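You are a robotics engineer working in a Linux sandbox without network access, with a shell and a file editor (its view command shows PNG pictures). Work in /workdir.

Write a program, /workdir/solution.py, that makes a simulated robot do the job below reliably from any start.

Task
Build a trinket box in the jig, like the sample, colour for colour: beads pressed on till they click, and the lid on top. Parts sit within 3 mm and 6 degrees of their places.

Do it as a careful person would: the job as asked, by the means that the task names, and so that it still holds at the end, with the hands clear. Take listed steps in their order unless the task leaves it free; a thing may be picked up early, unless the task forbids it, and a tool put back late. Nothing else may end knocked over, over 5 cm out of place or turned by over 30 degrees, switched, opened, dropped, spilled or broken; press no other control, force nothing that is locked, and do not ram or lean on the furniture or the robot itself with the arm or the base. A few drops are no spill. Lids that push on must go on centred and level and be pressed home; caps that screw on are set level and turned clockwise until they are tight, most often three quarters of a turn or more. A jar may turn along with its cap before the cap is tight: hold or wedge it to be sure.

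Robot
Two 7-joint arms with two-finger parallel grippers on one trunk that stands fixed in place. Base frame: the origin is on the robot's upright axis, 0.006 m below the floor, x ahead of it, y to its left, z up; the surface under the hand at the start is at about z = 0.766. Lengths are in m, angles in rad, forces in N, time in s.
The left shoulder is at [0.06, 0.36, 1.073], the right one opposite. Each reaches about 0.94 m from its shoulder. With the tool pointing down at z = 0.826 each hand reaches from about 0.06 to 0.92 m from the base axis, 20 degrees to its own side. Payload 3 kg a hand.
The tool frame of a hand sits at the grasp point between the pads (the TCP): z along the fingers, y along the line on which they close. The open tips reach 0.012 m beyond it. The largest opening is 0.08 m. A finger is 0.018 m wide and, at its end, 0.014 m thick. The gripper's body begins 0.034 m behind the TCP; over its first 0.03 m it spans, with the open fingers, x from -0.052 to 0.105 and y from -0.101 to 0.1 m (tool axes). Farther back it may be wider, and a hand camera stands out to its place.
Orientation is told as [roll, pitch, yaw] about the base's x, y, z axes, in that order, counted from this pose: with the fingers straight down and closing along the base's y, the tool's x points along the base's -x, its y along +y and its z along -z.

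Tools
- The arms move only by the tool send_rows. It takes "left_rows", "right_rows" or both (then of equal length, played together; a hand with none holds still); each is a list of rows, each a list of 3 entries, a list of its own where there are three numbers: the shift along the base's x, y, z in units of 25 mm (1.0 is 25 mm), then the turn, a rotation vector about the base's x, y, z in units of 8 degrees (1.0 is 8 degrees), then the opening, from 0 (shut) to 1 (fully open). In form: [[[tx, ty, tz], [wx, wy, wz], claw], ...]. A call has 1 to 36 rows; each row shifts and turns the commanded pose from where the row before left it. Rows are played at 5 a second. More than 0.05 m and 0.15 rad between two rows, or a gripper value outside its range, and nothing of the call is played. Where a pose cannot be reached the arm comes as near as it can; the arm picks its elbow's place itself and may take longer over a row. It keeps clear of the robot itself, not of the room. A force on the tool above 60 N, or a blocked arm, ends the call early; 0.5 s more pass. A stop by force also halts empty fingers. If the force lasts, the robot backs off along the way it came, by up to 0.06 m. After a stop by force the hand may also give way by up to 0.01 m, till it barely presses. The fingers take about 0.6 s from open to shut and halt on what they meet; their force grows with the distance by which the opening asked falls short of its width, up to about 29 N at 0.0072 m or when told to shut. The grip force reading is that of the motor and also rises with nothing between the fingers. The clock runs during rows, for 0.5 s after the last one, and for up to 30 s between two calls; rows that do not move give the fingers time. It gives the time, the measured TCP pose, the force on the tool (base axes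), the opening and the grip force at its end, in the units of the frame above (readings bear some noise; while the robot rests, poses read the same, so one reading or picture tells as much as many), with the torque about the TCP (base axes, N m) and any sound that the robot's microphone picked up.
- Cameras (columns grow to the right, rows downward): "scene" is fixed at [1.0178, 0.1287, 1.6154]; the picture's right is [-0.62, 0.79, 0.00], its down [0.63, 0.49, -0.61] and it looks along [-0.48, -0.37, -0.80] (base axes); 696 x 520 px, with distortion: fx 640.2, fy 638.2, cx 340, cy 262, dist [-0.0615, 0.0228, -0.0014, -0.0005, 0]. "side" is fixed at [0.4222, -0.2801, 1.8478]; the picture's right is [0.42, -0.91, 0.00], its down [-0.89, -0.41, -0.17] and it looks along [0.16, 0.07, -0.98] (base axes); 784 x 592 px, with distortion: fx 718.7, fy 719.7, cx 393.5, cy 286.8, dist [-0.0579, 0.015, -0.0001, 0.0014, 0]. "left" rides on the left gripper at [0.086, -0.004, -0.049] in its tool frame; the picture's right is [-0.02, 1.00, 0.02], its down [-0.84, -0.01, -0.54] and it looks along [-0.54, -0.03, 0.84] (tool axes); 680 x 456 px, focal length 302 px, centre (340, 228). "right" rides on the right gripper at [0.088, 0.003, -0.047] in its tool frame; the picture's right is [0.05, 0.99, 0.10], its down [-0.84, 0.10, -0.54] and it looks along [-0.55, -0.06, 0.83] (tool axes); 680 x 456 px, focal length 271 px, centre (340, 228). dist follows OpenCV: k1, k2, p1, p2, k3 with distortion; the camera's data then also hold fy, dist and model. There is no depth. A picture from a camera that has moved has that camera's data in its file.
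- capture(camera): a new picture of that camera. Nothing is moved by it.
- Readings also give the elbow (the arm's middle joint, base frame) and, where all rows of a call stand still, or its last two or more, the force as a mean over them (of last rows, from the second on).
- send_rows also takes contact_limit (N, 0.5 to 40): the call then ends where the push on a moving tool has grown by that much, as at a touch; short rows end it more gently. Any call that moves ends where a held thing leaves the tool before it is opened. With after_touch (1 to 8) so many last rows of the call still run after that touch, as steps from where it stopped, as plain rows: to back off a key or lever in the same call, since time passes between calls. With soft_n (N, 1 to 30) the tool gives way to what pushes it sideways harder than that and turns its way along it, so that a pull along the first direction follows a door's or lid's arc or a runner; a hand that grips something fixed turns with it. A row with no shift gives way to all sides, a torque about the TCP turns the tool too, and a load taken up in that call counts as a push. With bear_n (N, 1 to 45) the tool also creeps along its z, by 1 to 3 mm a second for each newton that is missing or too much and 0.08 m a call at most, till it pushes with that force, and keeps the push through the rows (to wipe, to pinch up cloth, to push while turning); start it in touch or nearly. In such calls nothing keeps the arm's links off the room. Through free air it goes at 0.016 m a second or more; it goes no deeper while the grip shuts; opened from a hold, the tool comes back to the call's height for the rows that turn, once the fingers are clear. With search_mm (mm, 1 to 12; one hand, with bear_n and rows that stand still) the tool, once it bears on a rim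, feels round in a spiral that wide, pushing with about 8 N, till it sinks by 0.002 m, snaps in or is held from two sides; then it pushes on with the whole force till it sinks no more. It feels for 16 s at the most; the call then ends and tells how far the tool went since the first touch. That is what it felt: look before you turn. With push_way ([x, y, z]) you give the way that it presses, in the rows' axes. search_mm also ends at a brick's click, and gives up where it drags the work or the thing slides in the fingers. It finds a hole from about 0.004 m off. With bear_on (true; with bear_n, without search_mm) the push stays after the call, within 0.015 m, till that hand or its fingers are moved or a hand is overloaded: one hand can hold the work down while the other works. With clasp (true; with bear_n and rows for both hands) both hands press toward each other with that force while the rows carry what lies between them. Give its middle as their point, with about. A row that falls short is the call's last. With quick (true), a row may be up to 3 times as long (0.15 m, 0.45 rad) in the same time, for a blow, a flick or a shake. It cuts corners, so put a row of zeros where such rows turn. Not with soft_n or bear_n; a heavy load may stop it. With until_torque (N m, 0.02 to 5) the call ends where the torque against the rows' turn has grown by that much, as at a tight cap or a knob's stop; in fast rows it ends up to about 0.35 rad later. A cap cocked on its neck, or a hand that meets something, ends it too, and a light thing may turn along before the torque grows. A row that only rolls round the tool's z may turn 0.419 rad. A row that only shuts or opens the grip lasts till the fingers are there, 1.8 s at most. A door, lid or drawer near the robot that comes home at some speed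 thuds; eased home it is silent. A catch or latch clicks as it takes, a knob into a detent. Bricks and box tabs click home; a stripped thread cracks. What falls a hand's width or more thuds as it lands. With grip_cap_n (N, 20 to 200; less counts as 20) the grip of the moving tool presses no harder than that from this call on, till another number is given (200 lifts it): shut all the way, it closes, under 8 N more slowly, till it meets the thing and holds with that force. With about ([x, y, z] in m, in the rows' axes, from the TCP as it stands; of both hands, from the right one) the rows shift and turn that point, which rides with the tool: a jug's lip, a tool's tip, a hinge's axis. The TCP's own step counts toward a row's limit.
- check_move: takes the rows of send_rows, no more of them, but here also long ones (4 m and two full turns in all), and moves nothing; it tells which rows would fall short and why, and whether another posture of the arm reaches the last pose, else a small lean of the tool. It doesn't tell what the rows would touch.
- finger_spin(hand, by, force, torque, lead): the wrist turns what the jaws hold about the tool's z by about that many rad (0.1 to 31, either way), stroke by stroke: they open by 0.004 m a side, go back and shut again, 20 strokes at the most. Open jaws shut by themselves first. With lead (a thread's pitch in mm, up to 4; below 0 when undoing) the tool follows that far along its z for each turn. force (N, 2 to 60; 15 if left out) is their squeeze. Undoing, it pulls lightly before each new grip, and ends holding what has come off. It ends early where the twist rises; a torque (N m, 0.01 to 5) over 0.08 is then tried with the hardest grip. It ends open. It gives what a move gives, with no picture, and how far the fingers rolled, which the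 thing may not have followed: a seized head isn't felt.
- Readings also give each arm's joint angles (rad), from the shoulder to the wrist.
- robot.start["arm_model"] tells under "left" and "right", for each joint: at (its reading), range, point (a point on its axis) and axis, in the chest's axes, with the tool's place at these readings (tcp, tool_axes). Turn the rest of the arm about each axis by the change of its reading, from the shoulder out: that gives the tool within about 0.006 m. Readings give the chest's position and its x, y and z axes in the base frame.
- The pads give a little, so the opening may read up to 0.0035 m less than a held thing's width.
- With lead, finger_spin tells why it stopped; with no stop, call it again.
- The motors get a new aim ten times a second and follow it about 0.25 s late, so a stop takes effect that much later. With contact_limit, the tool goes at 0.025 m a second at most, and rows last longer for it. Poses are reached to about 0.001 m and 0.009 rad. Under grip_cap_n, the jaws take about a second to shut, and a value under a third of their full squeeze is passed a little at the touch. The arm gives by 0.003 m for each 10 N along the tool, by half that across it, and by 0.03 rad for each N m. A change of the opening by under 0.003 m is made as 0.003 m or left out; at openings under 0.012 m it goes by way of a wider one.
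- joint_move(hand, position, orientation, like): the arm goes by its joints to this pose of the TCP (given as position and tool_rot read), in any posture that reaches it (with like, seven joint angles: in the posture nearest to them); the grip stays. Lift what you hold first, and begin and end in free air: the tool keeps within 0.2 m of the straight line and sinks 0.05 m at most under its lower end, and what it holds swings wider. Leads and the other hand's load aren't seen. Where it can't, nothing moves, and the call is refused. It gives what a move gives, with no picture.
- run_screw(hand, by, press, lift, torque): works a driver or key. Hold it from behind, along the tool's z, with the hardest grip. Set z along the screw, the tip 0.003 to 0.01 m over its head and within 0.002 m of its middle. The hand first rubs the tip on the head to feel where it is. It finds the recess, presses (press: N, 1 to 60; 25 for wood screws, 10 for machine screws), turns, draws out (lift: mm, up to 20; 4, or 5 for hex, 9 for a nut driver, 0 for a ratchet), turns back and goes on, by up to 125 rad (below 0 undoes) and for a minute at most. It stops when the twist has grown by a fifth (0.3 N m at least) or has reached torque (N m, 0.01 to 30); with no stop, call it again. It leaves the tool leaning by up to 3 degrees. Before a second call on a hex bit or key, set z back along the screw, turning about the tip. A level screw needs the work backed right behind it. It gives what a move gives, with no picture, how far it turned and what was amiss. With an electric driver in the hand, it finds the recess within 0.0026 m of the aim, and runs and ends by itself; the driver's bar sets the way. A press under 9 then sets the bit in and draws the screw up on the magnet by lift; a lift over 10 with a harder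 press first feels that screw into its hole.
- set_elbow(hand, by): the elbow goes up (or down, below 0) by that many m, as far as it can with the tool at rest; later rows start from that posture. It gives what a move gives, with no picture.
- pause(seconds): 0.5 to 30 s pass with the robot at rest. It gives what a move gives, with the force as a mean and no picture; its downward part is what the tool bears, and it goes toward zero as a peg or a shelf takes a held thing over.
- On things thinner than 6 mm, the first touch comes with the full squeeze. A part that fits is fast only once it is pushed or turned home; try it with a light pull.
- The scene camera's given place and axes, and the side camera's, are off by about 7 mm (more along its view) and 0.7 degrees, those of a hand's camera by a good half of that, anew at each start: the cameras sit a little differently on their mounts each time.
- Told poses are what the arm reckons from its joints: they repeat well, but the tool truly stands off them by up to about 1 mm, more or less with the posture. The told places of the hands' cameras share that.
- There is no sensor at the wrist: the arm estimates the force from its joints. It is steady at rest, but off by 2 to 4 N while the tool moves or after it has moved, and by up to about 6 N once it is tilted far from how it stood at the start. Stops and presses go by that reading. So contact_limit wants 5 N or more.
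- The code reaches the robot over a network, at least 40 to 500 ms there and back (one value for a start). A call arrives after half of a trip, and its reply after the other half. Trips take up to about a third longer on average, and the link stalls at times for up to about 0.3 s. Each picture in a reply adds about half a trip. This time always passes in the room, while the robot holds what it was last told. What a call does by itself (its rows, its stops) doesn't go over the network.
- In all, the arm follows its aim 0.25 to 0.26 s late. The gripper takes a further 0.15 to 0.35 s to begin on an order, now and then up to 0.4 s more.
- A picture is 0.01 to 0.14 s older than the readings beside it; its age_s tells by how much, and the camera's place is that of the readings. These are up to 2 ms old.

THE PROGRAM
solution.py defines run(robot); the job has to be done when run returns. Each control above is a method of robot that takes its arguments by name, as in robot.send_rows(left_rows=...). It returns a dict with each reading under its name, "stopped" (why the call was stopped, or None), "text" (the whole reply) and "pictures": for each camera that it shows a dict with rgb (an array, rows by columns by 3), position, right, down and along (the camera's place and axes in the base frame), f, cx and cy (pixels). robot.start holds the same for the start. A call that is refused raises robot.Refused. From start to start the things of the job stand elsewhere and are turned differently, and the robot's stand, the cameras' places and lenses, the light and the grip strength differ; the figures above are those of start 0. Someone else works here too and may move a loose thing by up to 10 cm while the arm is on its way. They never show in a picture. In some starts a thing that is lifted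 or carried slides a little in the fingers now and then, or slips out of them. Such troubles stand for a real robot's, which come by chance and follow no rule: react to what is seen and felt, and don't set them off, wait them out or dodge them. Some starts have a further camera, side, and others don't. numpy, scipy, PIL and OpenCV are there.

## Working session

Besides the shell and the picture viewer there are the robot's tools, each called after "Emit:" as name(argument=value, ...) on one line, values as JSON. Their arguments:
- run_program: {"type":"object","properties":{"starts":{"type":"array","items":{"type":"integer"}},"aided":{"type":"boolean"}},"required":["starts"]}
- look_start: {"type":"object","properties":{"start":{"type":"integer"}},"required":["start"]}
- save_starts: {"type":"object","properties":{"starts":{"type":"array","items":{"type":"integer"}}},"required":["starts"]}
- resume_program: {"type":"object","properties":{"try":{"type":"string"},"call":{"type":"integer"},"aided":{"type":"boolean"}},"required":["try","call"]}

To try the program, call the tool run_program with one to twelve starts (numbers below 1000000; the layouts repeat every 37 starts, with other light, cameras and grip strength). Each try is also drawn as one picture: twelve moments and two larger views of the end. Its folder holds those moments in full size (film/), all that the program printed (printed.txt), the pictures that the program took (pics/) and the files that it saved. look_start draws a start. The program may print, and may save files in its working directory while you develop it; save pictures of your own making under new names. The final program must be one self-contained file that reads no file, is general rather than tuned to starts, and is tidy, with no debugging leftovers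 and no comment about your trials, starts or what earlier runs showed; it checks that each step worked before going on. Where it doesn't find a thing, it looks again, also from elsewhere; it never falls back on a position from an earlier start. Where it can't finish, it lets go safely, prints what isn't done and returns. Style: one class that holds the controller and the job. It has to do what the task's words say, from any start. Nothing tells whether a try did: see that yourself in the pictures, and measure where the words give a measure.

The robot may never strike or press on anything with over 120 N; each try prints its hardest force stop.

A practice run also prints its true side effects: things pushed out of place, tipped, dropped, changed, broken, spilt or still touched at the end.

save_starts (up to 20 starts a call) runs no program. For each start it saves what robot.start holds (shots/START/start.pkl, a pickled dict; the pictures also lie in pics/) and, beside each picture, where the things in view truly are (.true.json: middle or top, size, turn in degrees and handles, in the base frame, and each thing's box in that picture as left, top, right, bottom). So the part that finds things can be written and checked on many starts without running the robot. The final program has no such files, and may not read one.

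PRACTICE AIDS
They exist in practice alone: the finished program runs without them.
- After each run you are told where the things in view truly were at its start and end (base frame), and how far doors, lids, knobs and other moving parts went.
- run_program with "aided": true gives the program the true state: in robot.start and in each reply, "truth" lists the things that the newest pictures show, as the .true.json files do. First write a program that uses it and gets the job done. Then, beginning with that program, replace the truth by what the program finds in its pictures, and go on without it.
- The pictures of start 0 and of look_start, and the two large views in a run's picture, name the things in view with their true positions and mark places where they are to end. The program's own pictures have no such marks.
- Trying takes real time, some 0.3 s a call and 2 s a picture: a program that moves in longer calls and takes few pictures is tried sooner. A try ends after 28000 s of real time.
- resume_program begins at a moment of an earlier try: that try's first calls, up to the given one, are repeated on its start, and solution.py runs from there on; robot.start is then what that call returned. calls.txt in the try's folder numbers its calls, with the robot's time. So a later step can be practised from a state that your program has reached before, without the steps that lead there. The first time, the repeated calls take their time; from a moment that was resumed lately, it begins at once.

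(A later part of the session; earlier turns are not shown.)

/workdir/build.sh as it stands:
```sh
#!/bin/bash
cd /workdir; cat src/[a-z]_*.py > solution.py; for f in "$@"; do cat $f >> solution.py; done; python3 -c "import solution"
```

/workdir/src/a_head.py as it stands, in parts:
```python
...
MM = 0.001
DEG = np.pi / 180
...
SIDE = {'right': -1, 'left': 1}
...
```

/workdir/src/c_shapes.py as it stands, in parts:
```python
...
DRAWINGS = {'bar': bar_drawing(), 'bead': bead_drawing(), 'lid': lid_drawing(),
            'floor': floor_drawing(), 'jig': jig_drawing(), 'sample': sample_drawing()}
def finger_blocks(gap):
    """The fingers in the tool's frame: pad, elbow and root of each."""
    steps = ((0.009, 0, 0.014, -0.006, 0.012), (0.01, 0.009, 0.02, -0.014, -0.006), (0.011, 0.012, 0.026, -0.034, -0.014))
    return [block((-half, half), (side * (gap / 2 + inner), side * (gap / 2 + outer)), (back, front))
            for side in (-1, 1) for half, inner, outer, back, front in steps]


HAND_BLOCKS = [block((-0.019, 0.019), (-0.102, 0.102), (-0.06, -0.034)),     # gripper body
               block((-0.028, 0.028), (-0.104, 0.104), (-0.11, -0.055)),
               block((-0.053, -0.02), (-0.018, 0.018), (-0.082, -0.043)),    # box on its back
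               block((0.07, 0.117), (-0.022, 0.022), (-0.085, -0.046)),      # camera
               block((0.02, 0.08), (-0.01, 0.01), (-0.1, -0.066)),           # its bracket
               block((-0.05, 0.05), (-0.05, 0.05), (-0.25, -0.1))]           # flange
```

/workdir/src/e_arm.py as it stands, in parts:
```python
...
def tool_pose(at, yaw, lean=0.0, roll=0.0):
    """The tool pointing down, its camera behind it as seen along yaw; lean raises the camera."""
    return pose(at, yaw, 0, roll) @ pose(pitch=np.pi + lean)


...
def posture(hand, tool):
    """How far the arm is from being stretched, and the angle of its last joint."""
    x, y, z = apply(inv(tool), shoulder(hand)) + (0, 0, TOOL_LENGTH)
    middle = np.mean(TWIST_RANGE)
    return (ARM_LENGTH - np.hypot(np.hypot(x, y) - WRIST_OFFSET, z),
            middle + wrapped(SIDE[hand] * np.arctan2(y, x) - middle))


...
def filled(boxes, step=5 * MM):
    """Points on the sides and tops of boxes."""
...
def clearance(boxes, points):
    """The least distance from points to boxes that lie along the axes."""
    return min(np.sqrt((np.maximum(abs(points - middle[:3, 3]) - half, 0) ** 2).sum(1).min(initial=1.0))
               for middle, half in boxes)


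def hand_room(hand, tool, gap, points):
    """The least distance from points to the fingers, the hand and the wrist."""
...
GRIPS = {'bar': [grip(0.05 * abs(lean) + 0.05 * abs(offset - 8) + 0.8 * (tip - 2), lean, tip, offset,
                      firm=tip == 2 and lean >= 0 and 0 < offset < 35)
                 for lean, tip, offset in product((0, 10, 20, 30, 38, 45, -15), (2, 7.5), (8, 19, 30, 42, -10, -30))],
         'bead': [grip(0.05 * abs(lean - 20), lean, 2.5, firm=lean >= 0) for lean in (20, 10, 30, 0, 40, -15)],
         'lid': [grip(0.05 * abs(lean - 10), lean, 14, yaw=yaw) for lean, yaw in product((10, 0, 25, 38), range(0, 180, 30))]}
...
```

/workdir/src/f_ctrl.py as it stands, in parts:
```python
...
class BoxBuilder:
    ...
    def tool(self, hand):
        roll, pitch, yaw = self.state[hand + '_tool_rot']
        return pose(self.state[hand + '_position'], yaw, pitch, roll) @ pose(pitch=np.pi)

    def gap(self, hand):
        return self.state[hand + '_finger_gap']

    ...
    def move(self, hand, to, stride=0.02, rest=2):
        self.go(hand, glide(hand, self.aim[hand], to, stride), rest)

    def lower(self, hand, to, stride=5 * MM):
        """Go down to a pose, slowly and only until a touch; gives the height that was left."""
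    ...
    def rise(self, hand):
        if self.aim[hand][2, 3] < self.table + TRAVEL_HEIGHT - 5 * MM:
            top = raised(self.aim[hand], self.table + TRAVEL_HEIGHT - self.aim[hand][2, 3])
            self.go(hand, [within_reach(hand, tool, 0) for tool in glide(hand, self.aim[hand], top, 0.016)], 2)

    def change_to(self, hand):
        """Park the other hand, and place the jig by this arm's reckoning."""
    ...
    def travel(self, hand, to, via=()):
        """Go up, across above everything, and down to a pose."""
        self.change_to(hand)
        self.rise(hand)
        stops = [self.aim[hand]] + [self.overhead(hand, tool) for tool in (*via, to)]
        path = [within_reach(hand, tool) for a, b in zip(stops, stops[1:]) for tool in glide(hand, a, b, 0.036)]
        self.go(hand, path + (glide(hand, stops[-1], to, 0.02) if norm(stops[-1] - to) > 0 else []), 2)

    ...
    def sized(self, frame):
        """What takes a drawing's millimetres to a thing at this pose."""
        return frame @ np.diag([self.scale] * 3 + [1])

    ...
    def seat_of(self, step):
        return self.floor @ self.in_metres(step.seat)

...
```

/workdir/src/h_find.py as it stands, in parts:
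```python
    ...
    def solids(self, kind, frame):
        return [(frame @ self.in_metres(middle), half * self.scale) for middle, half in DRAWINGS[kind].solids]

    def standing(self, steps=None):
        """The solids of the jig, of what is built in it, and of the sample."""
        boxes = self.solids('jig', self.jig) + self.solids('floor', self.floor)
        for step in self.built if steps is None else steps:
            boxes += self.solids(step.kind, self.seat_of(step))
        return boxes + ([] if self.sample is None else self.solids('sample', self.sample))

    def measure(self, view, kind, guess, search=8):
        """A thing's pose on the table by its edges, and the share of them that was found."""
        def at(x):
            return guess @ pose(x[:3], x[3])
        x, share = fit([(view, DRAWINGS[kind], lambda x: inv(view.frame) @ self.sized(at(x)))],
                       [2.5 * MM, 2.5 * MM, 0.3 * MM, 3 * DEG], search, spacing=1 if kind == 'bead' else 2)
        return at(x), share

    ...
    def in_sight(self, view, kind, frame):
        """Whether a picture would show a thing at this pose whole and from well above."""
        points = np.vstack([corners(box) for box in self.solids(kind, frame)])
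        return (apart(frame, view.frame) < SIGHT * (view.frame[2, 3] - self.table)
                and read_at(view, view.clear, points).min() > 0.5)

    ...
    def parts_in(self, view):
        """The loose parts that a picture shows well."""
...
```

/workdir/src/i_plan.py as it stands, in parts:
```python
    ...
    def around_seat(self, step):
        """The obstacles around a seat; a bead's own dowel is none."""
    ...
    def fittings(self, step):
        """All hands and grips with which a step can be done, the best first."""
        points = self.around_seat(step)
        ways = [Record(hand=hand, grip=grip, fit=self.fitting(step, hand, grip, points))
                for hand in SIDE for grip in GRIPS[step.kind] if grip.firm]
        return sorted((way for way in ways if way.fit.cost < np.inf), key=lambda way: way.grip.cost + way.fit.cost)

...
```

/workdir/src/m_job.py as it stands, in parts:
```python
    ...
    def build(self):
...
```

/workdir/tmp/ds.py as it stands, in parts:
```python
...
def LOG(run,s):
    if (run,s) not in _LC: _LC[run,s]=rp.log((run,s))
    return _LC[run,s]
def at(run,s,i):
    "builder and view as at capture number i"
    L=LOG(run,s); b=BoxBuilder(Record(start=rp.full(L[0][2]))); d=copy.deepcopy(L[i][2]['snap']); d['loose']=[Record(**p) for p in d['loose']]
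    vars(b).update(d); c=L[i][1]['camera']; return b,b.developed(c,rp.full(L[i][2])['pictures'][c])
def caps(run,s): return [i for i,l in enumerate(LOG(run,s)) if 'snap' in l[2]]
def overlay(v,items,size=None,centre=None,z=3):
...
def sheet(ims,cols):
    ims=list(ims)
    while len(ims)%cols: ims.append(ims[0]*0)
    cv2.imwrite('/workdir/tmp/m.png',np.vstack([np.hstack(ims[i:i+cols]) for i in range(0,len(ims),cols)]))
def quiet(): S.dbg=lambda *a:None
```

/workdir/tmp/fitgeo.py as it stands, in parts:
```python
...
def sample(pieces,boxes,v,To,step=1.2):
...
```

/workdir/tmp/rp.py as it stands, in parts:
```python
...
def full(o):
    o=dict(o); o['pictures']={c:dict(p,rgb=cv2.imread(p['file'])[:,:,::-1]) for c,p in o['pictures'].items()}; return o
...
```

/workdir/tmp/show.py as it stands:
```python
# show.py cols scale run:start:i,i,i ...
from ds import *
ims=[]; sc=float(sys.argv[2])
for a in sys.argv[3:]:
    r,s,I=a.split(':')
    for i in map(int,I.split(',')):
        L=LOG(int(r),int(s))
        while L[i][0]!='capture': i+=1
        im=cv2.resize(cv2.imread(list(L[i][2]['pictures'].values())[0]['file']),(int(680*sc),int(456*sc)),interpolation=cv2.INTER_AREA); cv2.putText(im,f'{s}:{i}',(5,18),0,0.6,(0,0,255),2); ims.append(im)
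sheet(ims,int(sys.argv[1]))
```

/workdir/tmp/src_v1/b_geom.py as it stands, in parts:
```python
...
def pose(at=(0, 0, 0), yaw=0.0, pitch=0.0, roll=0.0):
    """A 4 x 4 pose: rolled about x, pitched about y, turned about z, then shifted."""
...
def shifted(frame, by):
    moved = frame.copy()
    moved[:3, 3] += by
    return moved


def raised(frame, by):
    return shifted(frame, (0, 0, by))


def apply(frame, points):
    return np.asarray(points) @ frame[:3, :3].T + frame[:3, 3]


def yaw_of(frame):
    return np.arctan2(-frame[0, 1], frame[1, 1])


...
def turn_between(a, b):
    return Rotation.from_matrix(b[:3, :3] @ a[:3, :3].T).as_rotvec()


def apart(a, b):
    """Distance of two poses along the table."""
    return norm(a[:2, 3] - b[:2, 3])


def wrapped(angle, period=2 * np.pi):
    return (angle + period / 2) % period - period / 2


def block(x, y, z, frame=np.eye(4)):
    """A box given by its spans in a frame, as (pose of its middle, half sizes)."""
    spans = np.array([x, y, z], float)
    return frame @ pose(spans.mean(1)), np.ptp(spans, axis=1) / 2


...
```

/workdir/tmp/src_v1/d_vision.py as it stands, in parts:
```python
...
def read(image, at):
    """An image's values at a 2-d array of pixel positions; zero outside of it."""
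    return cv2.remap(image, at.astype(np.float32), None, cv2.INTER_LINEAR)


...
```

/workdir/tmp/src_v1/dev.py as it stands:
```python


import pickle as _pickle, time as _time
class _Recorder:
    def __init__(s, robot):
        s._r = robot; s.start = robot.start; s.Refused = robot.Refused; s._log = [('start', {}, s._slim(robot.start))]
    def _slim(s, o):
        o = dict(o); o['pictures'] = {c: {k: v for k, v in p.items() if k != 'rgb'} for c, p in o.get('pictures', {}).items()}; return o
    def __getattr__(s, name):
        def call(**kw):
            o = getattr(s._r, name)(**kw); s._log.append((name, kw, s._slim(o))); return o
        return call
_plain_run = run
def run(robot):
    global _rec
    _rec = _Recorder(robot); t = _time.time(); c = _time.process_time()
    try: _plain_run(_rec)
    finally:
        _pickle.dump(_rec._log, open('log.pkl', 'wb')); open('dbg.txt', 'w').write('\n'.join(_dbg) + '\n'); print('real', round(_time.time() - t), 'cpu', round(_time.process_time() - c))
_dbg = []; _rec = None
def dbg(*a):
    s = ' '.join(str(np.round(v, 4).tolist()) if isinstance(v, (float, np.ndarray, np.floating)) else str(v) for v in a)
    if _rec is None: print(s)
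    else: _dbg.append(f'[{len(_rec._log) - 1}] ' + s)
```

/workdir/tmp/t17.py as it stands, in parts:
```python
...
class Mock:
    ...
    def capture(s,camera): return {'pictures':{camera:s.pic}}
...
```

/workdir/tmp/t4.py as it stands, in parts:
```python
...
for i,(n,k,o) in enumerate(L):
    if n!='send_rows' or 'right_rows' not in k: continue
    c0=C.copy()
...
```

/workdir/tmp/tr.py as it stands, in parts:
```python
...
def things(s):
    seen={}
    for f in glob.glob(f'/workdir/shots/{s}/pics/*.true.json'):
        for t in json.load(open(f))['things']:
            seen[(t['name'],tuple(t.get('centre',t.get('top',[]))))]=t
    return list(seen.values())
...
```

```bash
cd /workdir
cp -r src tmp/src_v2; grep -n -B7 -A3 "MISHAP" runs/011_start5/dbg.txt | cut -c1-130 | tail -42; echo; grep -B5 "MISHAP the right" runs/011_start8/dbg.txt | cut -c1-130; cd tmp; python3 -c "
from ds import *
L=LOG(11,8); print([k for k in L[30][2]]); print(str(L[30][2].get('truth'))[:300])"
```

```text
72-[138] in hand 0.91 [0.01, 0.0, -0.01] [0.05, -0.0, -0.07]
73-[138] entered -0.1 [1.9, 0.9, -0.4] False
74-[139] lowered 0.7 0.0 [2.7, 2.5, 0.1] True
75-[143] floor 0.63 [-0.15, 0.4, 0.04] -0.3
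76-[143] seated 0.84 [0.3, 0.1, 0.1] 0.2
77-[143] plan bar green 4 bar right (10, 2, 8, 0) 0.9 [0.5652, -0.0825] direct False
78-[145] plan bar green 4 bar right (10, 2, 8, 0) 0.7 [0.5653, -0.0819] direct False
79:[148] MISHAP the bar is not as it was
80-[162] plan bar green 4 bar right (20, 2, 19, 0) 1.6 [0.5885, 0.0633] direct False
81-[165] plan bar green 4 bar right (0, 2, 8, 0) 0.1 [0.5178, -0.1099] direct False
82-[170] gap 0.0122 tool err [-0.1362, 0.7243, 0.2492]
--
151-[271] press [0.2, -0.7, 3.2] [3.2, 0.9, 1.0] False right 0
152-[272] press [0.0, 0.4, 1.4] [2.8, 0.9, 4.4] False right 0
153-[273] press [0.4, 0.6, 1.2] [2.5, 1.1, 8.7] False right 0
154-[274] press [0.8, 0.2, 0.1] [-0.1, 1.4, 11.0] True right 0
155-[276] plan bead None 9 bead right (20, 2.5, 0, 0) 0.0 [0.5552, -0.2702] direct False
156-[278] plan bead None 9 bead right (20, 2.5, 0, 0) 0.0 [0.556, -0.2705] direct False
157-[283] gap 0.0162 tool err [0.1726, 0.0637, -0.2799]
158:[284] MISHAP the right arm was stopped: stopped in row 12 (right hand): the held thing left the tool; the commanded pose is no
159-[297] plan bead None 9 bead right (20, 2.5, 0, 0) 0.0 [0.5109, 0.0902] direct False
160-[300] plan bead None 9 bead right (20, 2.5, 0, 0) 0.0 [0.5105, 0.0898] direct False
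161-[305] gap 0.0158 tool err [0.5535, 0.7856, 0.7204]
162-[307] in hand 0.96 [-0.79, 0.92, 0.04] [-0.0, -0.0, -0.0]
163:[308] MISHAP the right arm was stopped: stopped in row 9 (right hand): the held thing left the tool; the commanded pose is now
164-[316] aim off [0.6, -0.8, -0.7] [0.1, -0.1, 0.1]
165-[321] plan bead None 9 bead right (20, 2.5, 0, 0) 0.0 [0.6279, -0.027] direct False
166-[324] plan bead None 9 bead right (20, 2.5, 0, 0) 0.0 [0.6271, -0.0285] direct False
--
206-[370] in hand 0.42 [2.04, -0.16, 0.14] [0.0, 0.0, 0.0]
207-[370] floor 0.71 [-0.01, 0.38, 0.03] 0.01
208-[370] hover off [0.33, 0.03, -0.54]
209-[373] in hand 0.42 [0.95, 0.2, 0.04] [-0.0, -0.0, 0.0]
210-[373] entered 7.7 [2.9, 0.7, 0.6] True
211-[375] in hand 0.44 [0.75, 0.4, 0.06] [-0.0, -0.0, 0.0]
212-[375] floor 0.65 [-0.35, -0.01, -0.39] 0.04
213:[375] MISHAP the bead would not go on

[287] seated 0.98 [-0.7, 0.1, 1.6] -0.2
[287] plan bead None 10 bead right (20, 2.5, 0, 0) 0.0 [0.5684, 0.1035] direct False
[289] plan bead None 10 bead right (20, 2.5, 0, 0) 0.0 [0.5686, 0.1038] direct False
[294] gap 0.0159 tool err [0.2763, -0.2186, 0.4494]
[296] in hand 0.98 [-0.77, -0.11, 1.07] [-0.0, 0.0, -0.0]
[297] MISHAP the right arm was stopped: stopped in row 3 (right hand): the held thing left the tool; the commanded pose is now the
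['stopped', 'text', 'clock', 'left_position', 'left_tool_rot', 'left_ft_force', 'left_mean force', 'left_torque', 'left_finger_gap', 'left_finger_force', 'left_joint angles', 'left_elbow', 'right_position', 'right_tool_rot', 'right_ft_force', 'right_mean force', 'right_torque', 'right_finger_gap', 'right_finger_force', 'right_joint angles', 'right_elbow', "right joints allow a turn about the tool's z of", 'chest position', 'chest axes', 'truth', 'pictures']
[{'name': 'purple drilled bar', 'centre': [0.499, 0.131, 0.762], 'size': [0.107, 0.013, 0.011], 'yaw': -89.0, 'tilt': 0, 'foot_top_z': [0.756, 0.767]}, {'name': 'purple drilled bar', 'centre': [0.612, -0.237, 0.762], 'size': [0.107, 0.013, 0.011], 'yaw': 11.0, 'tilt': 0, 'foot_top_z': [0.756, 0.767]
```

```bash
cd /workdir/tmp; cat > tt.py <<'E'
# tt.py run start name i,i,.. : truth of things with name at these calls
from ds import *
L=LOG(int(sys.argv[1]),int(sys.argv[2])); last=set()
for i in map(int,sys.argv[4].split(',')):
    o=L[i][2]; now={(tuple(t['centre']),t['yaw'],t['tilt']) for t in o.get('truth',[]) if sys.argv[3] in t['name']}
    print(i,L[i][0][:4],o.get('right_position'),o.get('right_finger_gap'),o.get('heard'),*(now-last)); last=now or last
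E
python3 tt.py 11 5 bead 283,284,286,288,290,305,307,308,309,310,311,312,313,314,315,316,317,324,329,331 | cut -c1-250; python3 tt.py 11 8 bead 294,296,297,298,299,300,301 | cut -c1-250; python3 show.py 3 0.73 11:5:307,324,331,335 11:8:296,299
```

```text
283 send [0.5562, -0.2704, 0.7766] 0.0162 None ((0.556, -0.27, 0.768), -37.0, 0) ((0.521, -0.284, 0.768), -155.0, 0) ((0.51, 0.09, 0.768), 101.0, 0) ((0.722, -0.098, 0.833), 119.0, 0)
284 send [0.5563, -0.2704, 0.8954] 0.0 thud ((0.457, -0.244, 0.723), -111.0, 36) ((0.508, -0.298, 0.768), -47.0, 0)
286 capt None None None ((0.128, -0.1, 0.054), -173.0, 90)
288 capt None None None
290 capt None None None
305 send [0.5111, 0.0906, 0.7776] 0.0158 None ((0.51, 0.091, 0.768), 101.0, 0)
307 capt None None None ((0.51, 0.091, 0.886), 101.0, 0)
308 send [0.692, -0.0357, 0.8953] 0.0 thud ((0.642, -0.027, 0.771), 81.0, 118)
309 send [0.67, -0.1433, 0.9702] 0.0799 None ((0.628, -0.028, 0.768), 97.0, 90)
310 capt None None None
311 send [0.685, -0.3134, 0.97] 0.0799 None
312 capt None None None
313 send [0.6982, -0.4721, 0.9704] 0.0799 None
314 capt None None None
315 send [0.3802, -0.4197, 1.0305] 0.0799 None
316 send [0.3806, -0.4196, 1.0305] 0.0799 None
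317 capt None None None
324 capt None None None
329 send [0.6278, -0.0282, 0.7765] 0.0158 None ((0.628, -0.026, 0.768), 76.0, 90)
331 capt None None None ((0.628, -0.026, 0.886), 76.0, 90)
294 send [0.5689, 0.1036, 0.7726] 0.0159 None ((0.712, -0.102, 0.827), -159.0, 0) ((0.71, -0.012, 0.827), -59.0, 0) ((0.569, 0.103, 0.764), 41.0, 0) ((0.519, 0.231, 0.764), -142.0, 0)
296 capt None None None ((0.569, 0.103, 0.882), 41.0, 0)
297 send [0.5939, 0.0467, 0.8906] 0.0 thud ((0.358, -0.042, 0.458), 112.0, 102)
298 send [0.6793, -0.0513, 0.9654] 0.0799 thud, thud ((0.104, -0.164, 0.054), 173.0, 90)
299 capt None None None
300 send [0.6816, -0.2208, 0.9656] 0.0799 None
301 capt None None None
```

View /workdir/tmp/m.png

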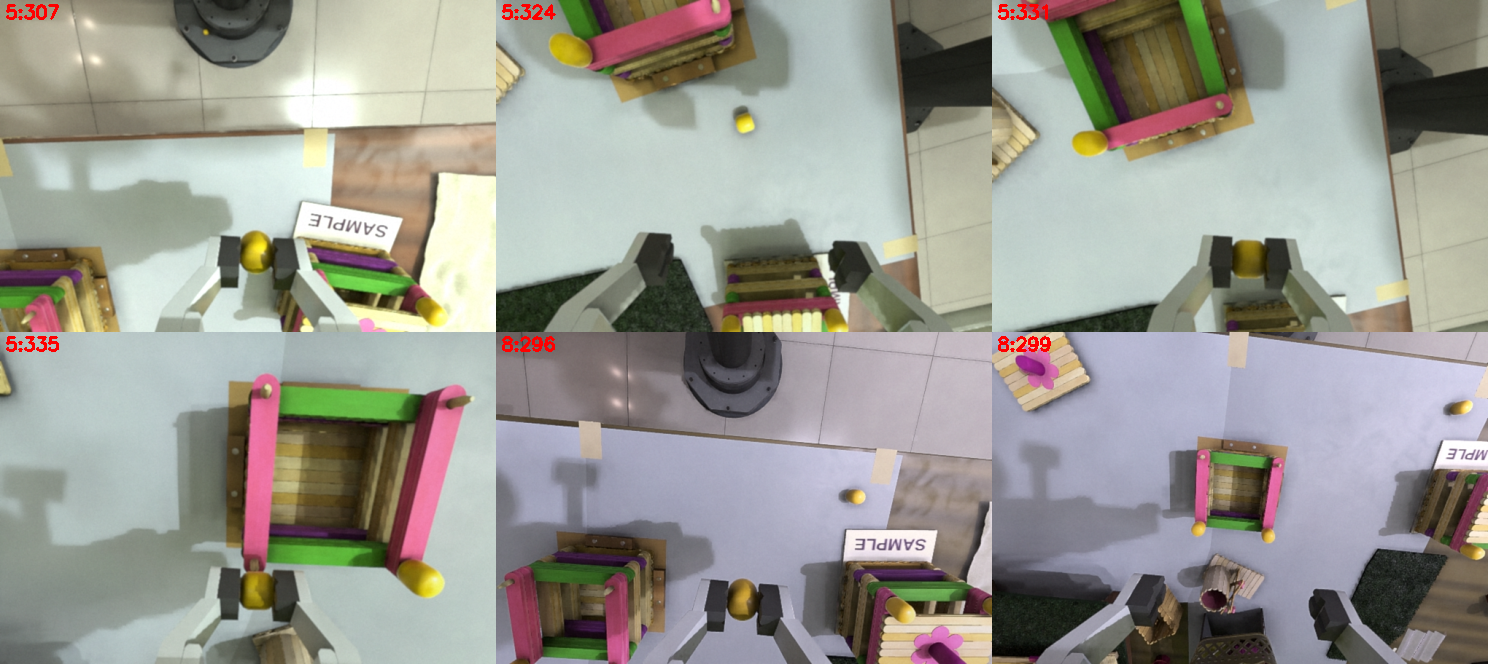

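```bash
cd /workdir/tmp; cat > slips.py <<'E'
from ds import *
run=int(sys.argv[1])
for s in map(int,sys.argv[2:]):
    L=LOG(run,s)
    for i,(n,k,o) in enumerate(L):
        if o.get('stopped') and 'left the tool' in o['stopped']:
            h='right' if 'right_rows' in k else 'left'; r=o[h+'_tool_rot']; T=pose(o[h+'_position'],r[2],r[1],r[0])@pose(pitch=np.pi)
            before={(t['name'],tuple(t['centre'])) for l in L[:i] for t in l[2].get('truth',[])}
            now=[t for t in o.get('truth',[]) if not any(b[0]==t['name'] and norm(np.subtract(b[1],t['centre']))<0.003 for b in before)]
            print(s,i,h,'tcp',T[:3,3].round(3).tolist(),'x',T[:3,0],'z',T[:3,2],o.get('heard'),[(t['name'][:8],t['centre'],t['yaw'],t['tilt']) for t in now])
E
python3 slips.py 11 0 5 8 11 12; python3 -c "
from ds import *
print(LOG(11,5)[284][2]['text'][:700])"; grep -h "in hand" ../runs/011_start*/dbg.txt | python3 -c "
import sys,re,json
n=0
for l in sys.stdin:
    a=re.findall(r'\[[^\]]*\]',l); sh=float(l.split()[3]); d=json.loads(a[1]); r=json.loads(a[2]); n+=1
    if sh>0.55 and (max(map(abs,d))>1.6 or max(map(abs,r))>2): print(l.strip())
print(n)"
```

```text
0 52 right tcp [0.496, -0.166, 0.888] x [ 0.1  -0.98  0.18] z [ 0.02 -0.17 -0.98] None [('purple d', [0.502, -0.163, 0.773], 83.0, 90)]
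5 284 right tcp [0.556, -0.27, 0.895] x [-0.94 -0.    0.34] z [-0.34 -0.   -0.94] thud [('corner b', [0.508, -0.298, 0.768], -47.0, 0), ('corner b', [0.457, -0.244, 0.723], -111.0, 36)]
5 308 right tcp [0.692, -0.036, 0.895] x [-0.94 -0.02  0.34] z [-0.34 -0.01 -0.94] thud [('corner b', [0.642, -0.027, 0.771], 81.0, 118)]
5 377 right tcp [0.593, -0.282, 0.948] x [-0.98 -0.06  0.21] z [-0.21 -0.02 -0.98] thud [('corner b', [0.682, -0.268, 0.768], -142.0, 90)]
8 297 right tcp [0.594, 0.047, 0.891] x [-0.94 -0.01  0.34] z [-0.34 -0.   -0.94] thud [('corner b', [0.358, -0.042, 0.458], 112.0, 102)]
11 53 right tcp [0.852, -0.056, 0.841] x [ 0.94 -0.02  0.34] z [ 0.34 -0.01 -0.94] None [('green dr', [0.876, -0.057, 0.765], 179.0, 0)]
12 93 right tcp [0.851, -0.206, 0.88] x [ 0.98 -0.03  0.18] z [ 0.18 -0.   -0.98] None []
clock: 790.5
left_position: [0.38, 0.4198, 1.0304]
left_tool_rot: [-0.003, -0.002, 0.0]
left_ft_force: [0.8, -0.1, 2.8]
left_mean force: [0.83, -0.18, 2.8]
left_torque: [0.13, 0.09, 0.13]
left_finger_gap: 0.0274
left_finger_force: 0.0
left_joint angles: [1.976, 1.059, -2.239, 2.738, 0.785, 1.33, -0.843]
left_elbow: [0.0211, 0.104, 1.272]
right_position: [0.5563, -0.2704, 0.8954]
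right_tool_rot: [-0.001, 0.347, 0.0]
right_ft_force: [0.6, 0.4, 0.2]
right_mean force: [0.94, 0.32, 0.53]
right_torque: [0.03, 0.08, -0.03]
right_finger_gap: 0.0
right_finger_force: 49.0
right_joint angles: [0.33, 0.307, -0.173, 2.105, 0.117, 1.08, 0.082]
right_elbow: [0.2278, -0.317, 1.3501]
right joints allow a tur
[313] in hand 0.93 [-1.8, 0.11, 1.69] [-0.0, 0.0, -0.0]
[50] in hand 0.85 [-0.34, 1.64, -0.05] [0.09, -0.75, 0.13]
[172] in hand 0.86 [1.97, 0.62, 0.18] [0.27, -0.6, 0.1]
[176] in hand 0.89 [0.04, -0.07, -2.17] [-0.07, -1.47, 0.19]
[172] in hand 0.88 [-5.08, -0.87, -1.08] [0.04, -1.29, 1.47]
471
```

```bash
cd /workdir/tmp; tail -n 12 ../runs/011_start3/dbg.txt | cut -c1-260; tail -n 4 ../runs/011_start12/dbg.txt | cut -c1-130; head -12 ../runs/011_start11/dbg.txt | tail -8 | cut -c1-130; python3 - <<'E'
from ds import *
quiet()
for s in (7,10):
    i=caps(11,s)[-1]; b,v=at(11,s,i); step=b.steps[12]; print([(p.kind,p.pose[:3,3]) for p in b.loose],len(b.fittings(step)))
    pts=b.around_seat(step); seat=b.seat_of(step)
    print([round(hand_room('right',seat@g.tool,0.022,pts)*1000,1) for g in GRIPS['lid']])
E
python3 show.py 3 0.73 11:3:63,80 11:12:195 11:11:50,48
```

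```text
[42] MISHAP no purple bar can be taken
[55] plan bar purple 0 bar right (20, 2, 30, 0) 14.3 [0.8569, -0.0417] relay None
[58] plan bar purple 0 bar right (20, 2, 30, 0) 14.3 [0.8558, -0.0413] relay None
[62] MISHAP something was in the way to the bar
[66] aim off [-0.5, -0.1, 1.1] [-0.0, -0.0, -0.1]
[70] aim off [0.2, -0.8, -0.9] [-0.1, 0.1, 0.1]
[76] plan bar purple 0 bar right (20, 2, 30, 0) 14.3 [0.8572, -0.0413] relay None
[78] aim off [-1.0, -0.5, 0.8] [-0.2, 0.2, 0.1]
[79] plan bar purple 0 bar right (20, 2, 30, 0) 14.3 [0.8565, -0.0412] relay None
[83] MISHAP something was in the way to the bar
[85] aim off [1.0, 0.2, -1.4] [-0.1, -0.0, 0.2]
[86] aim off [1.2, 0.0, -0.2] [-0.2, 0.2, -0.2]
[193] aim off [-1.3, 0.2, 1.3] [0.0, -0.1, -0.0]
[194] plan bar plain 3 bar right (30, 2, 42, 0) 13.4 [0.7437, -0.0588] relay None
[198] MISHAP something was in the way to the bar
[200] aim off [-0.5, 0.8, -1.6] [0.0, 0.0, -0.3]
[23] aim off [1.2, -0.8, -0.1] [-0.1, 0.0, 0.1]
[24] sample 0.9642 [0.8209, 0.2337, 0.7635] [[1.0, 0.0, 0.0, 0.0], [0.0, 1.0, 0.0, 0.0], [0.0, 0.0, 1.0, 0.0], [0.0, 0.0, 0.0, 1.0
[26] aim off [-1.5, -1.5, -0.3] [-0.1, -0.1, -0.0]
[38] calib right 0.8674 [-0.5662, -0.3934, -5.5443, -0.5462, 0.2324, -0.3189, -1.5952, -0.3462, 5.4149, 0.2926, -0.0007] [-0.2259,
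[45] ['purple', 'plain', 'green', 'pink'] [('lid', None), ('bar', 'purple'), ('bar', 'pink'), ('bar', 'pink'), ('bar', 'green'), (
[45] plan bar purple 0 bar right (20, 7.5, 30, 0) 16.2 [0.8811, -0.0555] relay None
[46] aim off [0.9, -0.7, -0.7] [0.1, 0.0, 0.1]
[47] plan bar purple 0 bar right (20, 7.5, 30, 0) 16.7 [0.8813, -0.0561] relay None
[('bead', array([0.64, 0.1 , 0.75]))] 29
[np.float64(23.2), np.float64(19.5), np.float64(15.0), np.float64(15.1), np.float64(15.0), np.float64(19.5), np.float64(23.1), np.float64(22.5), np.float64(14.0), np.float64(15.0), np.float64(14.0), np.float64(22.5), np.float64(23.2), np.float64(20.8), np.float64(16.5), np.float64(15.1), np.float64(16.5), np.float64(20.8), np.float64(23.6), np.float64(10.2), np.float64(10.2), np.float64(15.0), np.float64(10.2), np.float64(10.2)]
[('bead', array([0.71, 0.31, 0.75]))] 38
[np.float64(23.7), np.float64(20.0), np.float64(15.5), np.float64(15.6), np.float64(15.5), np.float64(20.0), np.float64(23.6), np.float64(23.0), np.float64(14.5), np.float64(15.5), np.float64(14.5), np.float64(23.0), np.float64(23.7), np.float64(21.2), np.float64(17.0), np.float64(15.6), np.float64(17.0), np.float64(21.2), np.float64(24.0), np.float64(9.9), np.float64(9.9), np.float64(15.5), np.float64(9.9), np.float64(9.9)]
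```

View /workdir/tmp/m.png

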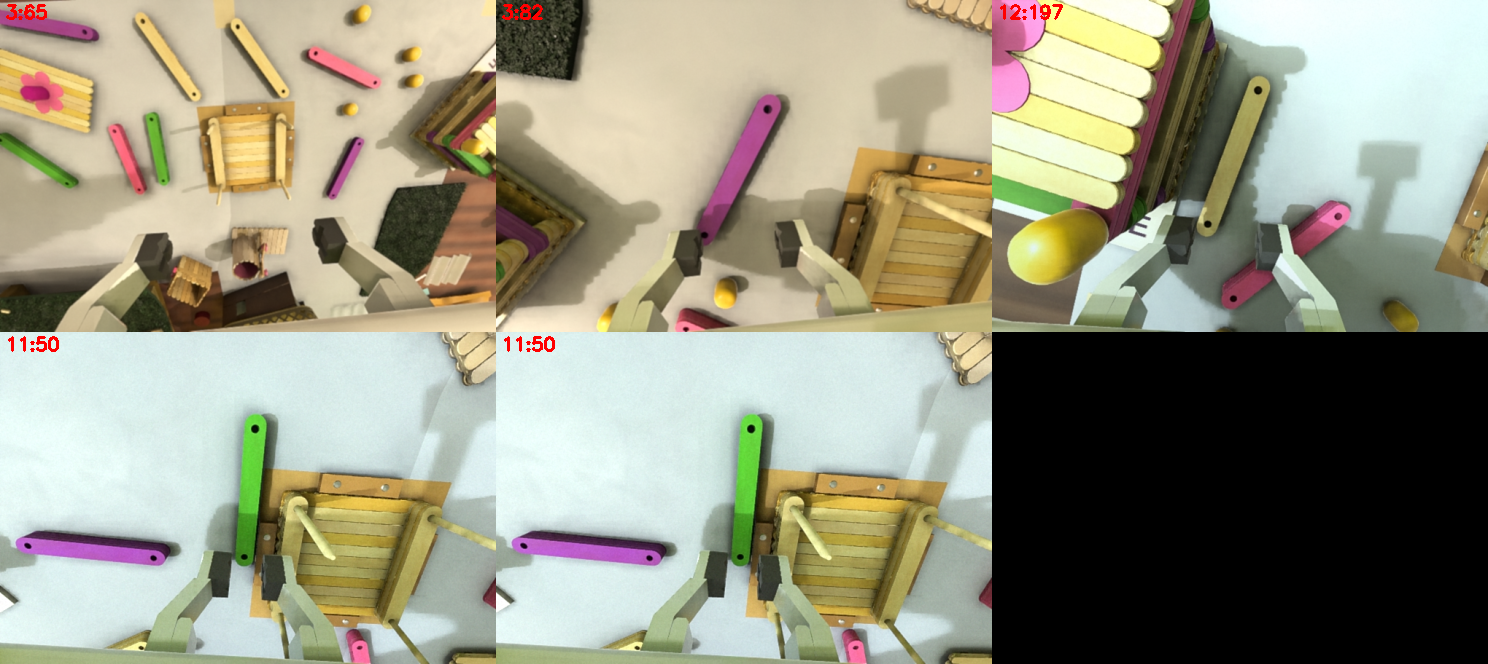

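```bash
cd /workdir/tmp; python3 - <<'E'
from ds import *
quiet()
for s,i in ((3,82),(3,61),(12,197)):
    b,v=at(11,s,i); L=LOG(11,s); o=L[i+1][2]; b.state=o; T=b.tool('right')
    print(s,'sample',b.sample[:3,3]*1000,yaw_of(b.sample)/DEG,'tcp h',(T[2,3]-b.table)*1000,o['right_ft_force'],o['right_torque'],L[i-1][2]['right_ft_force'],L[i-1][2]['right_torque'],str(o['stopped'])[:40],(T[:3,3]-v.tool[:3,3])*1000)
    for name,boxes in (('sample',b.solids('sample',b.sample)),('box',b.standing()[:-7])):
        P=filled(boxes,2*MM); loc=apply(inv(T),P); d=[clearance([k],loc) for k in HAND_BLOCKS+finger_blocks(b.gap('right'))]; print(name,(np.array(d)*1000).round())
    print(posture('right',T))
ims=[]
for s,kind in ((7,'lid'),(10,'lid'),(3,'purple')):
    L=LOG(11,s); t=[t for t in tr.things(s) if kind in t['name']]; t=min(t,key=lambda t:t['centre'][1])
    for i in caps(11,s)[-6:] if s!=3 else caps(11,s)[14:17]:
        b,v=at(11,s,i); k='lid' if kind=='lid' else 'bar'; g=pose((*t['centre'][:2],b.table),t['yaw']*DEG)
        if apart(g,v.frame)<0.4:
            T,sh=b.measure(v,k,g); print(s,i,b.in_sight(v,k,g),round(sh,2),[p.colour or p.kind for p in b.parts_in(v)]); ims.append(overlay(v,[(DRAWINGS[k],b.sized(T))],z=0.55))
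sheet(ims[:12],4)
E
```

```text
3 sample [814.08 145.22 759.79] 138.25194986956166 tcp h 26.006524587294578 [-2.2, -0.3, 4.7] [-0.08, -0.02, 0.19] [-2.3, -0.4, 1.5] [-0.05, -0.17, -0.05] stopped in row 7 (right hand): the force [ -0.2    1.22 -19.5 ]
sample [ 11.  11. 102. 104. 105.  80.  78.  72.  66. 133. 142. 145.]
box [  5.  14.  66.  92.  98.  47.  97. 107. 111.  43.  42.  41.]
(np.float64(0.02843140489082374), np.float64(-2.7863524692076886))
3 sample [814.08 145.22 759.79] 138.25194986956166 tcp h 26.50652458729452 [0.2, 0.3, 2.5] [-0.18, 0.15, 0.01] [-1.5, -0.2, 3.2] [0.07, -0.05, -0.01] stopped in row 8 (right hand): the force [ -0.14   0.92 -19.71]
sample [ 11.  11. 102. 104. 106.  81.  79.  73.  67. 134. 143. 146.]
box [  7.  15.  66.  91.  97.  47.  96. 106. 110.  43.  42.  41.]
(np.float64(0.02919311440374517), np.float64(-2.783813192605634))
12 sample [769.14  26.49 769.07] 170.77971547515457 tcp h 27.06958471456311 [-0.6, -1.0, 3.2] [0.24, 0.16, 0.25] [-0.3, 0.8, 2.2] [-0.12, 0.22, 0.29] stopped in row 7 (right hand): the force [ -0.71   1.99 -19.95]
sample [ 7. 12. 51. 29. 38. 55.  8.  4.  4. 54. 65. 69.]
box [ 86.  94. 164. 188. 190. 160. 194. 203. 206. 147. 141. 136.]
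(np.float64(0.16608430897509707), np.float64(-2.613242688049467))
7 361 False 0.68 []
7 363 False 0.0 []
7 368 False 0.9 []
7 370 False 0.89 []
7 372 False 0.94 []
10 338 False 0.93 []
10 340 False 0.0 []
10 345 False 0.83 []
10 347 False 0.91 []
10 349 False 0.96 []
3 36 False 0.6 ['pink', 'bead', 'bead', 'bead']
3 38 False 0.75 ['pink', 'purple', 'pink', 'green', 'plain', 'plain', 'bead', 'bead', 'bead', 'bead']
3 40 False 0.9 ['lid', 'pink', 'purple', 'purple', 'green', 'green', 'plain', 'plain', 'bead']
```

View /workdir/tmp/m.png

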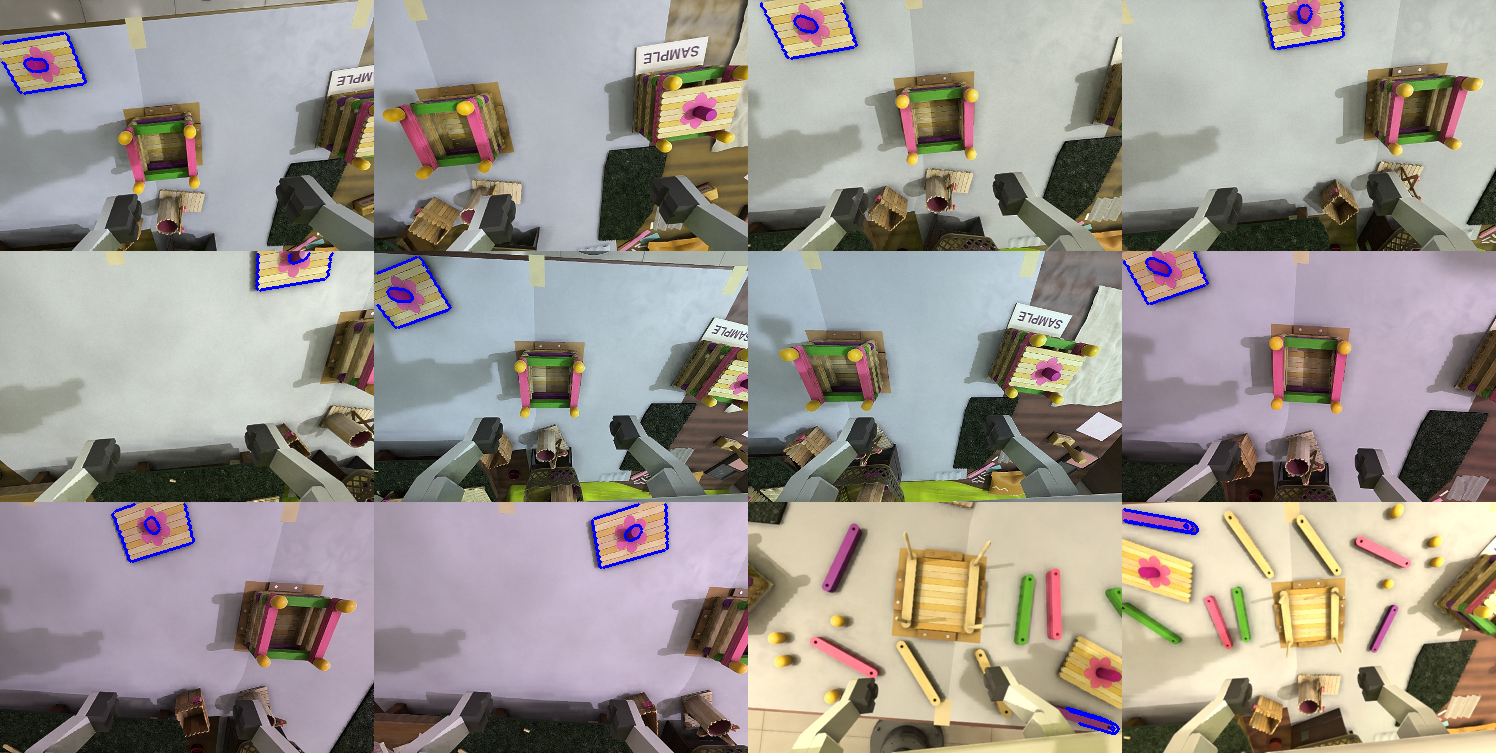

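```bash
cd /workdir/tmp; python3 - <<'E'
from ds import *
quiet()
for s,i in ((3,82),(3,61),(12,197)):
    b,v=at(11,s,i); L=LOG(11,s); o=L[i+1][2]; b.state=o; T=b.tool('right')
    print(s,turn_between(v.tool,T)/DEG,[(t['centre'],t['size'],t['yaw']) for l in (L[0],L[i],L[i+1]) for t in l[2]['truth'] if 'sample' in t['name']])
    for half,top in ((57,66),(57,78),(57,83),(57,91),(62,66),(62,78),(62,83),(66,66),(66,83)):
        P=filled([block((-half*b.scale,half*b.scale),(-half*b.scale,half*b.scale),(0,top*b.scale),b.sample)],2*MM); loc=apply(inv(T),P); d=[clearance([k],loc) for k in HAND_BLOCKS+finger_blocks(b.gap('right'))]; print((half,top),round(min(d)*1000,1),np.argmin(d),end='; ')
    P=filled(b.solids('sample',b.sample),2*MM); loc=apply(inv(T),P); k=np.argmin([clearance(HAND_BLOCKS[:2],p[None]) for p in loc]); print('\n sample pt',loc[k]*1000)
    print(' dowels',apply(inv(T)@b.sized(b.floor),[(x,y,76.3) for x in (-48,48) for y in (-48,48)]).round(3).tolist())
    print(' beads',apply(inv(T)@b.sized(b.sample),[(x,y,76) for x in (-48,48) for y in (-48,48)]).round(3).tolist())
E
```

```text
3 [ 0.2  -0.07 -0.05] [([0.801, 0.158, 0.802], [0.116, 0.155, 0.092], -132.0), ([0.801, 0.158, 0.802], [0.116, 0.155, 0.092], -132.0), ([0.801, 0.158, 0.802], [0.116, 0.155, 0.092], -132.0)]
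(57, 66) 9.6 0; (57, 78) 9.5 1; (57, 83) 7.7 1; (57, 91) 7.7 1; (62, 66) 2.8 0; (62, 78) 2.7 0; (62, 83) 1.3 1; (66, 66) 0.0 0; (66, 83) 0.0 0; 
 sample pt [  21.73 -114.37  -51.99]
 dowels [[-0.074, 0.178, -0.078], [-0.057, 0.087, -0.072], [0.012, 0.196, -0.047], [0.028, 0.105, -0.041]]
 beads [[0.084, -0.187, -0.024], [0.02, -0.124, -0.047], [0.025, -0.255, -0.045], [-0.039, -0.192, -0.069]]
3 [0.33 0.06 0.1 ] [([0.801, 0.158, 0.802], [0.116, 0.155, 0.092], -132.0), ([0.801, 0.158, 0.802], [0.116, 0.155, 0.092], -132.0), ([0.801, 0.158, 0.802], [0.116, 0.155, 0.092], -132.0)]
(57, 66) 10.1 0; (57, 78) 10.1 0; (57, 83) 8.4 1; (57, 91) 8.2 1; (62, 66) 3.3 0; (62, 78) 3.3 0; (62, 83) 2.1 1; (66, 66) 0.0 0; (66, 83) 0.0 0; 
 sample pt [  16.37 -113.46  -35.06]
 dowels [[-0.072, 0.178, -0.077], [-0.056, 0.087, -0.07], [0.013, 0.195, -0.046], [0.03, 0.104, -0.04]]
 beads [[0.085, -0.187, -0.024], [0.021, -0.124, -0.047], [0.025, -0.255, -0.045], [-0.038, -0.192, -0.068]]
12 [0.39 0.15 0.12] [([0.75, 0.029, 0.813], [0.119, 0.159, 0.095], -99.0), ([0.75, 0.029, 0.813], [0.119, 0.159, 0.095], -99.0), ([0.75, 0.029, 0.813], [0.119, 0.159, 0.095], -99.0)]
(57, 66) 2.8 8; (57, 78) 2.8 8; (57, 83) 2.7 8; (57, 91) 2.7 8; (62, 66) 0.0 7; (62, 78) 0.0 7; (62, 83) 0.0 0; (66, 66) 0.0 0; (66, 83) 0.0 0; 
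 sample pt [ 25.06 -40.64 -30.55]
 dowels [[-0.003, 0.296, -0.058], [0.012, 0.202, -0.049], [0.078, 0.314, -0.011], [0.093, 0.22, -0.002]]
 beads [[0.139, -0.117, 0.02], [0.12, -0.025, 0.009], [0.059, -0.139, -0.026], [0.04, -0.047, -0.037]]
```

```bash
cd /workdir/tmp; cat > resume.py <<'E'
# resume.py body.py run:start:snapcall ... : dev solution that takes the builder's state from a snapshot and runs body(b)
from ds import *
import base64,zlib,subprocess
D=[]
for a in sys.argv[2:]:
    run,s,i=map(int,a.split(':')); L=LOG(run,s); d=dict(L[i][2]['snap']); d.pop('state')
    d['told_mount']=BoxBuilder(Record(start=rp.full(L[0][2]))).told_mount; d['tag']=a; d['clutter']=d['clutter'].astype(np.float32); D.append(d)
open('/workdir/tmp/_res.py','w').write(f'''
import base64,zlib
def _plain_run(robot):
    st=robot.pause(seconds=0.5)
    b=BoxBuilder(Record(start=dict(st,pictures={{h:robot.capture(camera=h)['pictures'][h] for h in SIDE}}))); b.robot=robot
    D=_pickle.loads(zlib.decompress(base64.b64decode({base64.b64encode(zlib.compress(pickle.dumps(D)))!r})))
    d=min(D,key=lambda d:sum(norm(d['aim'][h]-b.tool(h)) for h in SIDE)); d['loose']=[Record(**p) for p in d['loose']]
    vars(b).update(d); body(b)
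'''+open(sys.argv[1]).read())
subprocess.run(['/workdir/build.sh','src/dev.py','tmp/_res.py'])
E
cat > b1.py <<'E'
def body(b):
    hand='right'; T=b.aim[hand].copy()
    for dx,dy in ((0,0),(0,4),(0,-3),(4,0),(-4,0),(0,8)):
        t=T@pose((dx*MM,0,0)); t=shifted(t,(0,dy*MM,T[2,3]-t[2,3])); b.move(hand,t,0.008); l=b.lower(hand,raised(t,-0.028),2*MM); print('A',dx,dy,round(l*1000,1),((b.tool(hand)-t)[:2,3]*1000).round(1),b.state['right_ft_force']); b.move(hand,t,0.008)
    hand='left'; b.claw[hand]=0; yaw=yaw_of(b.sample); yaw=wrapped(yaw,np.pi); S_=pose(b.sample[:3,3],yaw); b.change_to(hand)
    for x,y in ((-48,-48),(-48-9,0),(-58-9,0),(-62-9,0),(-66-9,0),(-76-9,0),(-90-9,0),(-58-9,-48),(-62-9,-48),(-66-9,-48),(0,-58-14),(0,-62-14),(0,-66-14)):
        t=tool_pose(apply(S_,(x*MM,y*MM,0)),yaw); t[2,3]=b.table+0.013
        if abs(x)>48: t=t@pose((0.009*-1,0,0.012))@pose(pitch=-25*DEG)@pose((0.009,0,-0.012))
        else: t=shifted(t@pose(yaw=-np.pi/2),apply(pose(yaw=yaw),(0,5*MM,0)))@pose((-0.009,0,0.012))@pose(pitch=-25*DEG)@pose((0.009,0,-0.012)) if y<-48 else t
        b.travel(hand,raised(t,0.1)); l=b.lower(hand,t); print('B',x,y,round(l*1000+1,1),(apply(inv(S_)@b.tool(hand),(-0.009,0,0.012))*1000).round(1))
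    b.rise(hand); print(b.scale)
E
python3 resume.py b1.py 11:3:82
```

```text
(no output)
```

Emit:
resume_program(try="011_start3", call=82)

```text
start 3: the program ran to its end; ended at 475 s after 62 calls; force stops 0; side effects: none; picture: runs/012_start3/film.png
truly, at the start (base frame, m): purple drilled bar middle [0.857, -0.041, 0.762], turned -25.0 degrees; purple drilled bar middle [0.607, -0.395, 0.762], turned 72.0 degrees; plain drilled bar middle [0.682, -0.153, 0.762], turned 31.0 degrees; plain drilled bar middle [0.664, -0.265, 0.762], turned -157.0 degrees; green drilled bar middle [0.76, -0.491, 0.762], turned -146.0 degrees; green drilled bar middle [0.774, -0.319, 0.762], turned 171.0 degrees; pink drilled bar middle [0.708, -0.045, 0.762], turned -121.0 degrees; pink drilled bar middle [0.782, -0.366, 0.762], turned -1.0 degrees; knobbed stick lid middle [0.675, -0.434, 0.771], turned -119.0 degrees; corner bead middle [0.739, 0.052, 0.764], turned 179.0 degrees; corner bead middle [0.762, -0.036, 0.764], turned 39.0 degrees; corner bead middle [0.651, -0.027, 0.764], turned -53.0 degrees; corner bead middle [0.705, 0.044, 0.764], turned -9.0 degrees; sample trinket box middle [0.801, 0.158, 0.802], turned -132.0 degrees; dowelled stick floor middle [0.8, -0.189, 0.793], turned -96.0 degrees; cotton rag middle [0.837, 0.398, 0.757], its own corners [[0.692, 0.534, 0.758], [0.699, 0.274, 0.758], [0.964, 0.273, 0.757], [0.959, 0.532, 0.758]], 100% lying open
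truly, at the end (base frame, m): purple drilled bar middle [0.859, -0.039, 0.762], turned -25.0 degrees; purple drilled bar middle [0.607, -0.395, 0.762], turned 72.0 degrees; plain drilled bar middle [0.682, -0.153, 0.762], turned 31.0 degrees; plain drilled bar middle [0.664, -0.265, 0.762], turned -157.0 degrees; green drilled bar middle [0.76, -0.491, 0.762], turned -146.0 degrees; green drilled bar middle [0.774, -0.319, 0.762], turned 171.0 degrees; pink drilled bar middle [0.708, -0.045, 0.762], turned -121.0 degrees; pink drilled bar middle [0.782, -0.366, 0.762], turned -1.0 degrees; knobbed stick lid middle [0.675, -0.434, 0.771], turned -119.0 degrees; corner bead middle [0.739, 0.052, 0.764], turned 179.0 degrees; corner bead middle [0.762, -0.036, 0.764], turned 39.0 degrees; corner bead middle [0.651, -0.027, 0.764], turned -53.0 degrees; corner bead middle [0.705, 0.044, 0.764], turned -9.0 degrees; sample trinket box middle [0.806, 0.157, 0.802], turned -132.0 degrees; dowelled stick floor middle [0.8, -0.189, 0.793], turned -96.0 degrees; turf offcut middle [1.059, 0.092, 0.759], turned -96.0 degrees
A 0 0 7.9 [0.7 0.6] [-0.7, -0.3, 3.4]
A 0 4 8.1 [0.5 0.2] [-2.7, 0.7, 3.8]
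A 0 -3 8.2 [0.7 0.3] [-0.6, 1.2, 2.7]
A 4 0 8.1 [0.9 0.1] [-0.6, 1.6, 2.8]
A -4 0 8.3 [0.1 0.5] [-0.4, -0.9, 2.3]
A 0 8 8.1 [1.  0.8] [-2.1, 0.9, 3.2]
B -48 -48 85.8 [-37.9 -48.1  81.1]
B -57 0 59.1 [-48.    0.4  54.5]
B -67 0 12.5 [-57.    0.    7.8]
B -71 0 12.4 [-61.5   0.6   7.7]
B -75 0 12.5 [-65.    0.2   7.9]
B -85 0 12.3 [-75.2   0.3   7.7]
B -99 0 8.6 [-89.9  -0.1   4. ]
B -67 -48 17.4 [-57.9 -47.9  12.8]
B -71 -48 15.6 [-61.5 -48.   11. ]
B -75 -48 12.5 [-65.7 -47.5   7.8]
B 0 -72 8.5 [  0.2 -57.7   3.8]
B 0 -76 8.7 [  0.3 -61.6   4. ]
B 0 -80 8.7 [ -0.5 -65.8   4. ]
0.0009634117866037496
real 117 cpu 0
```

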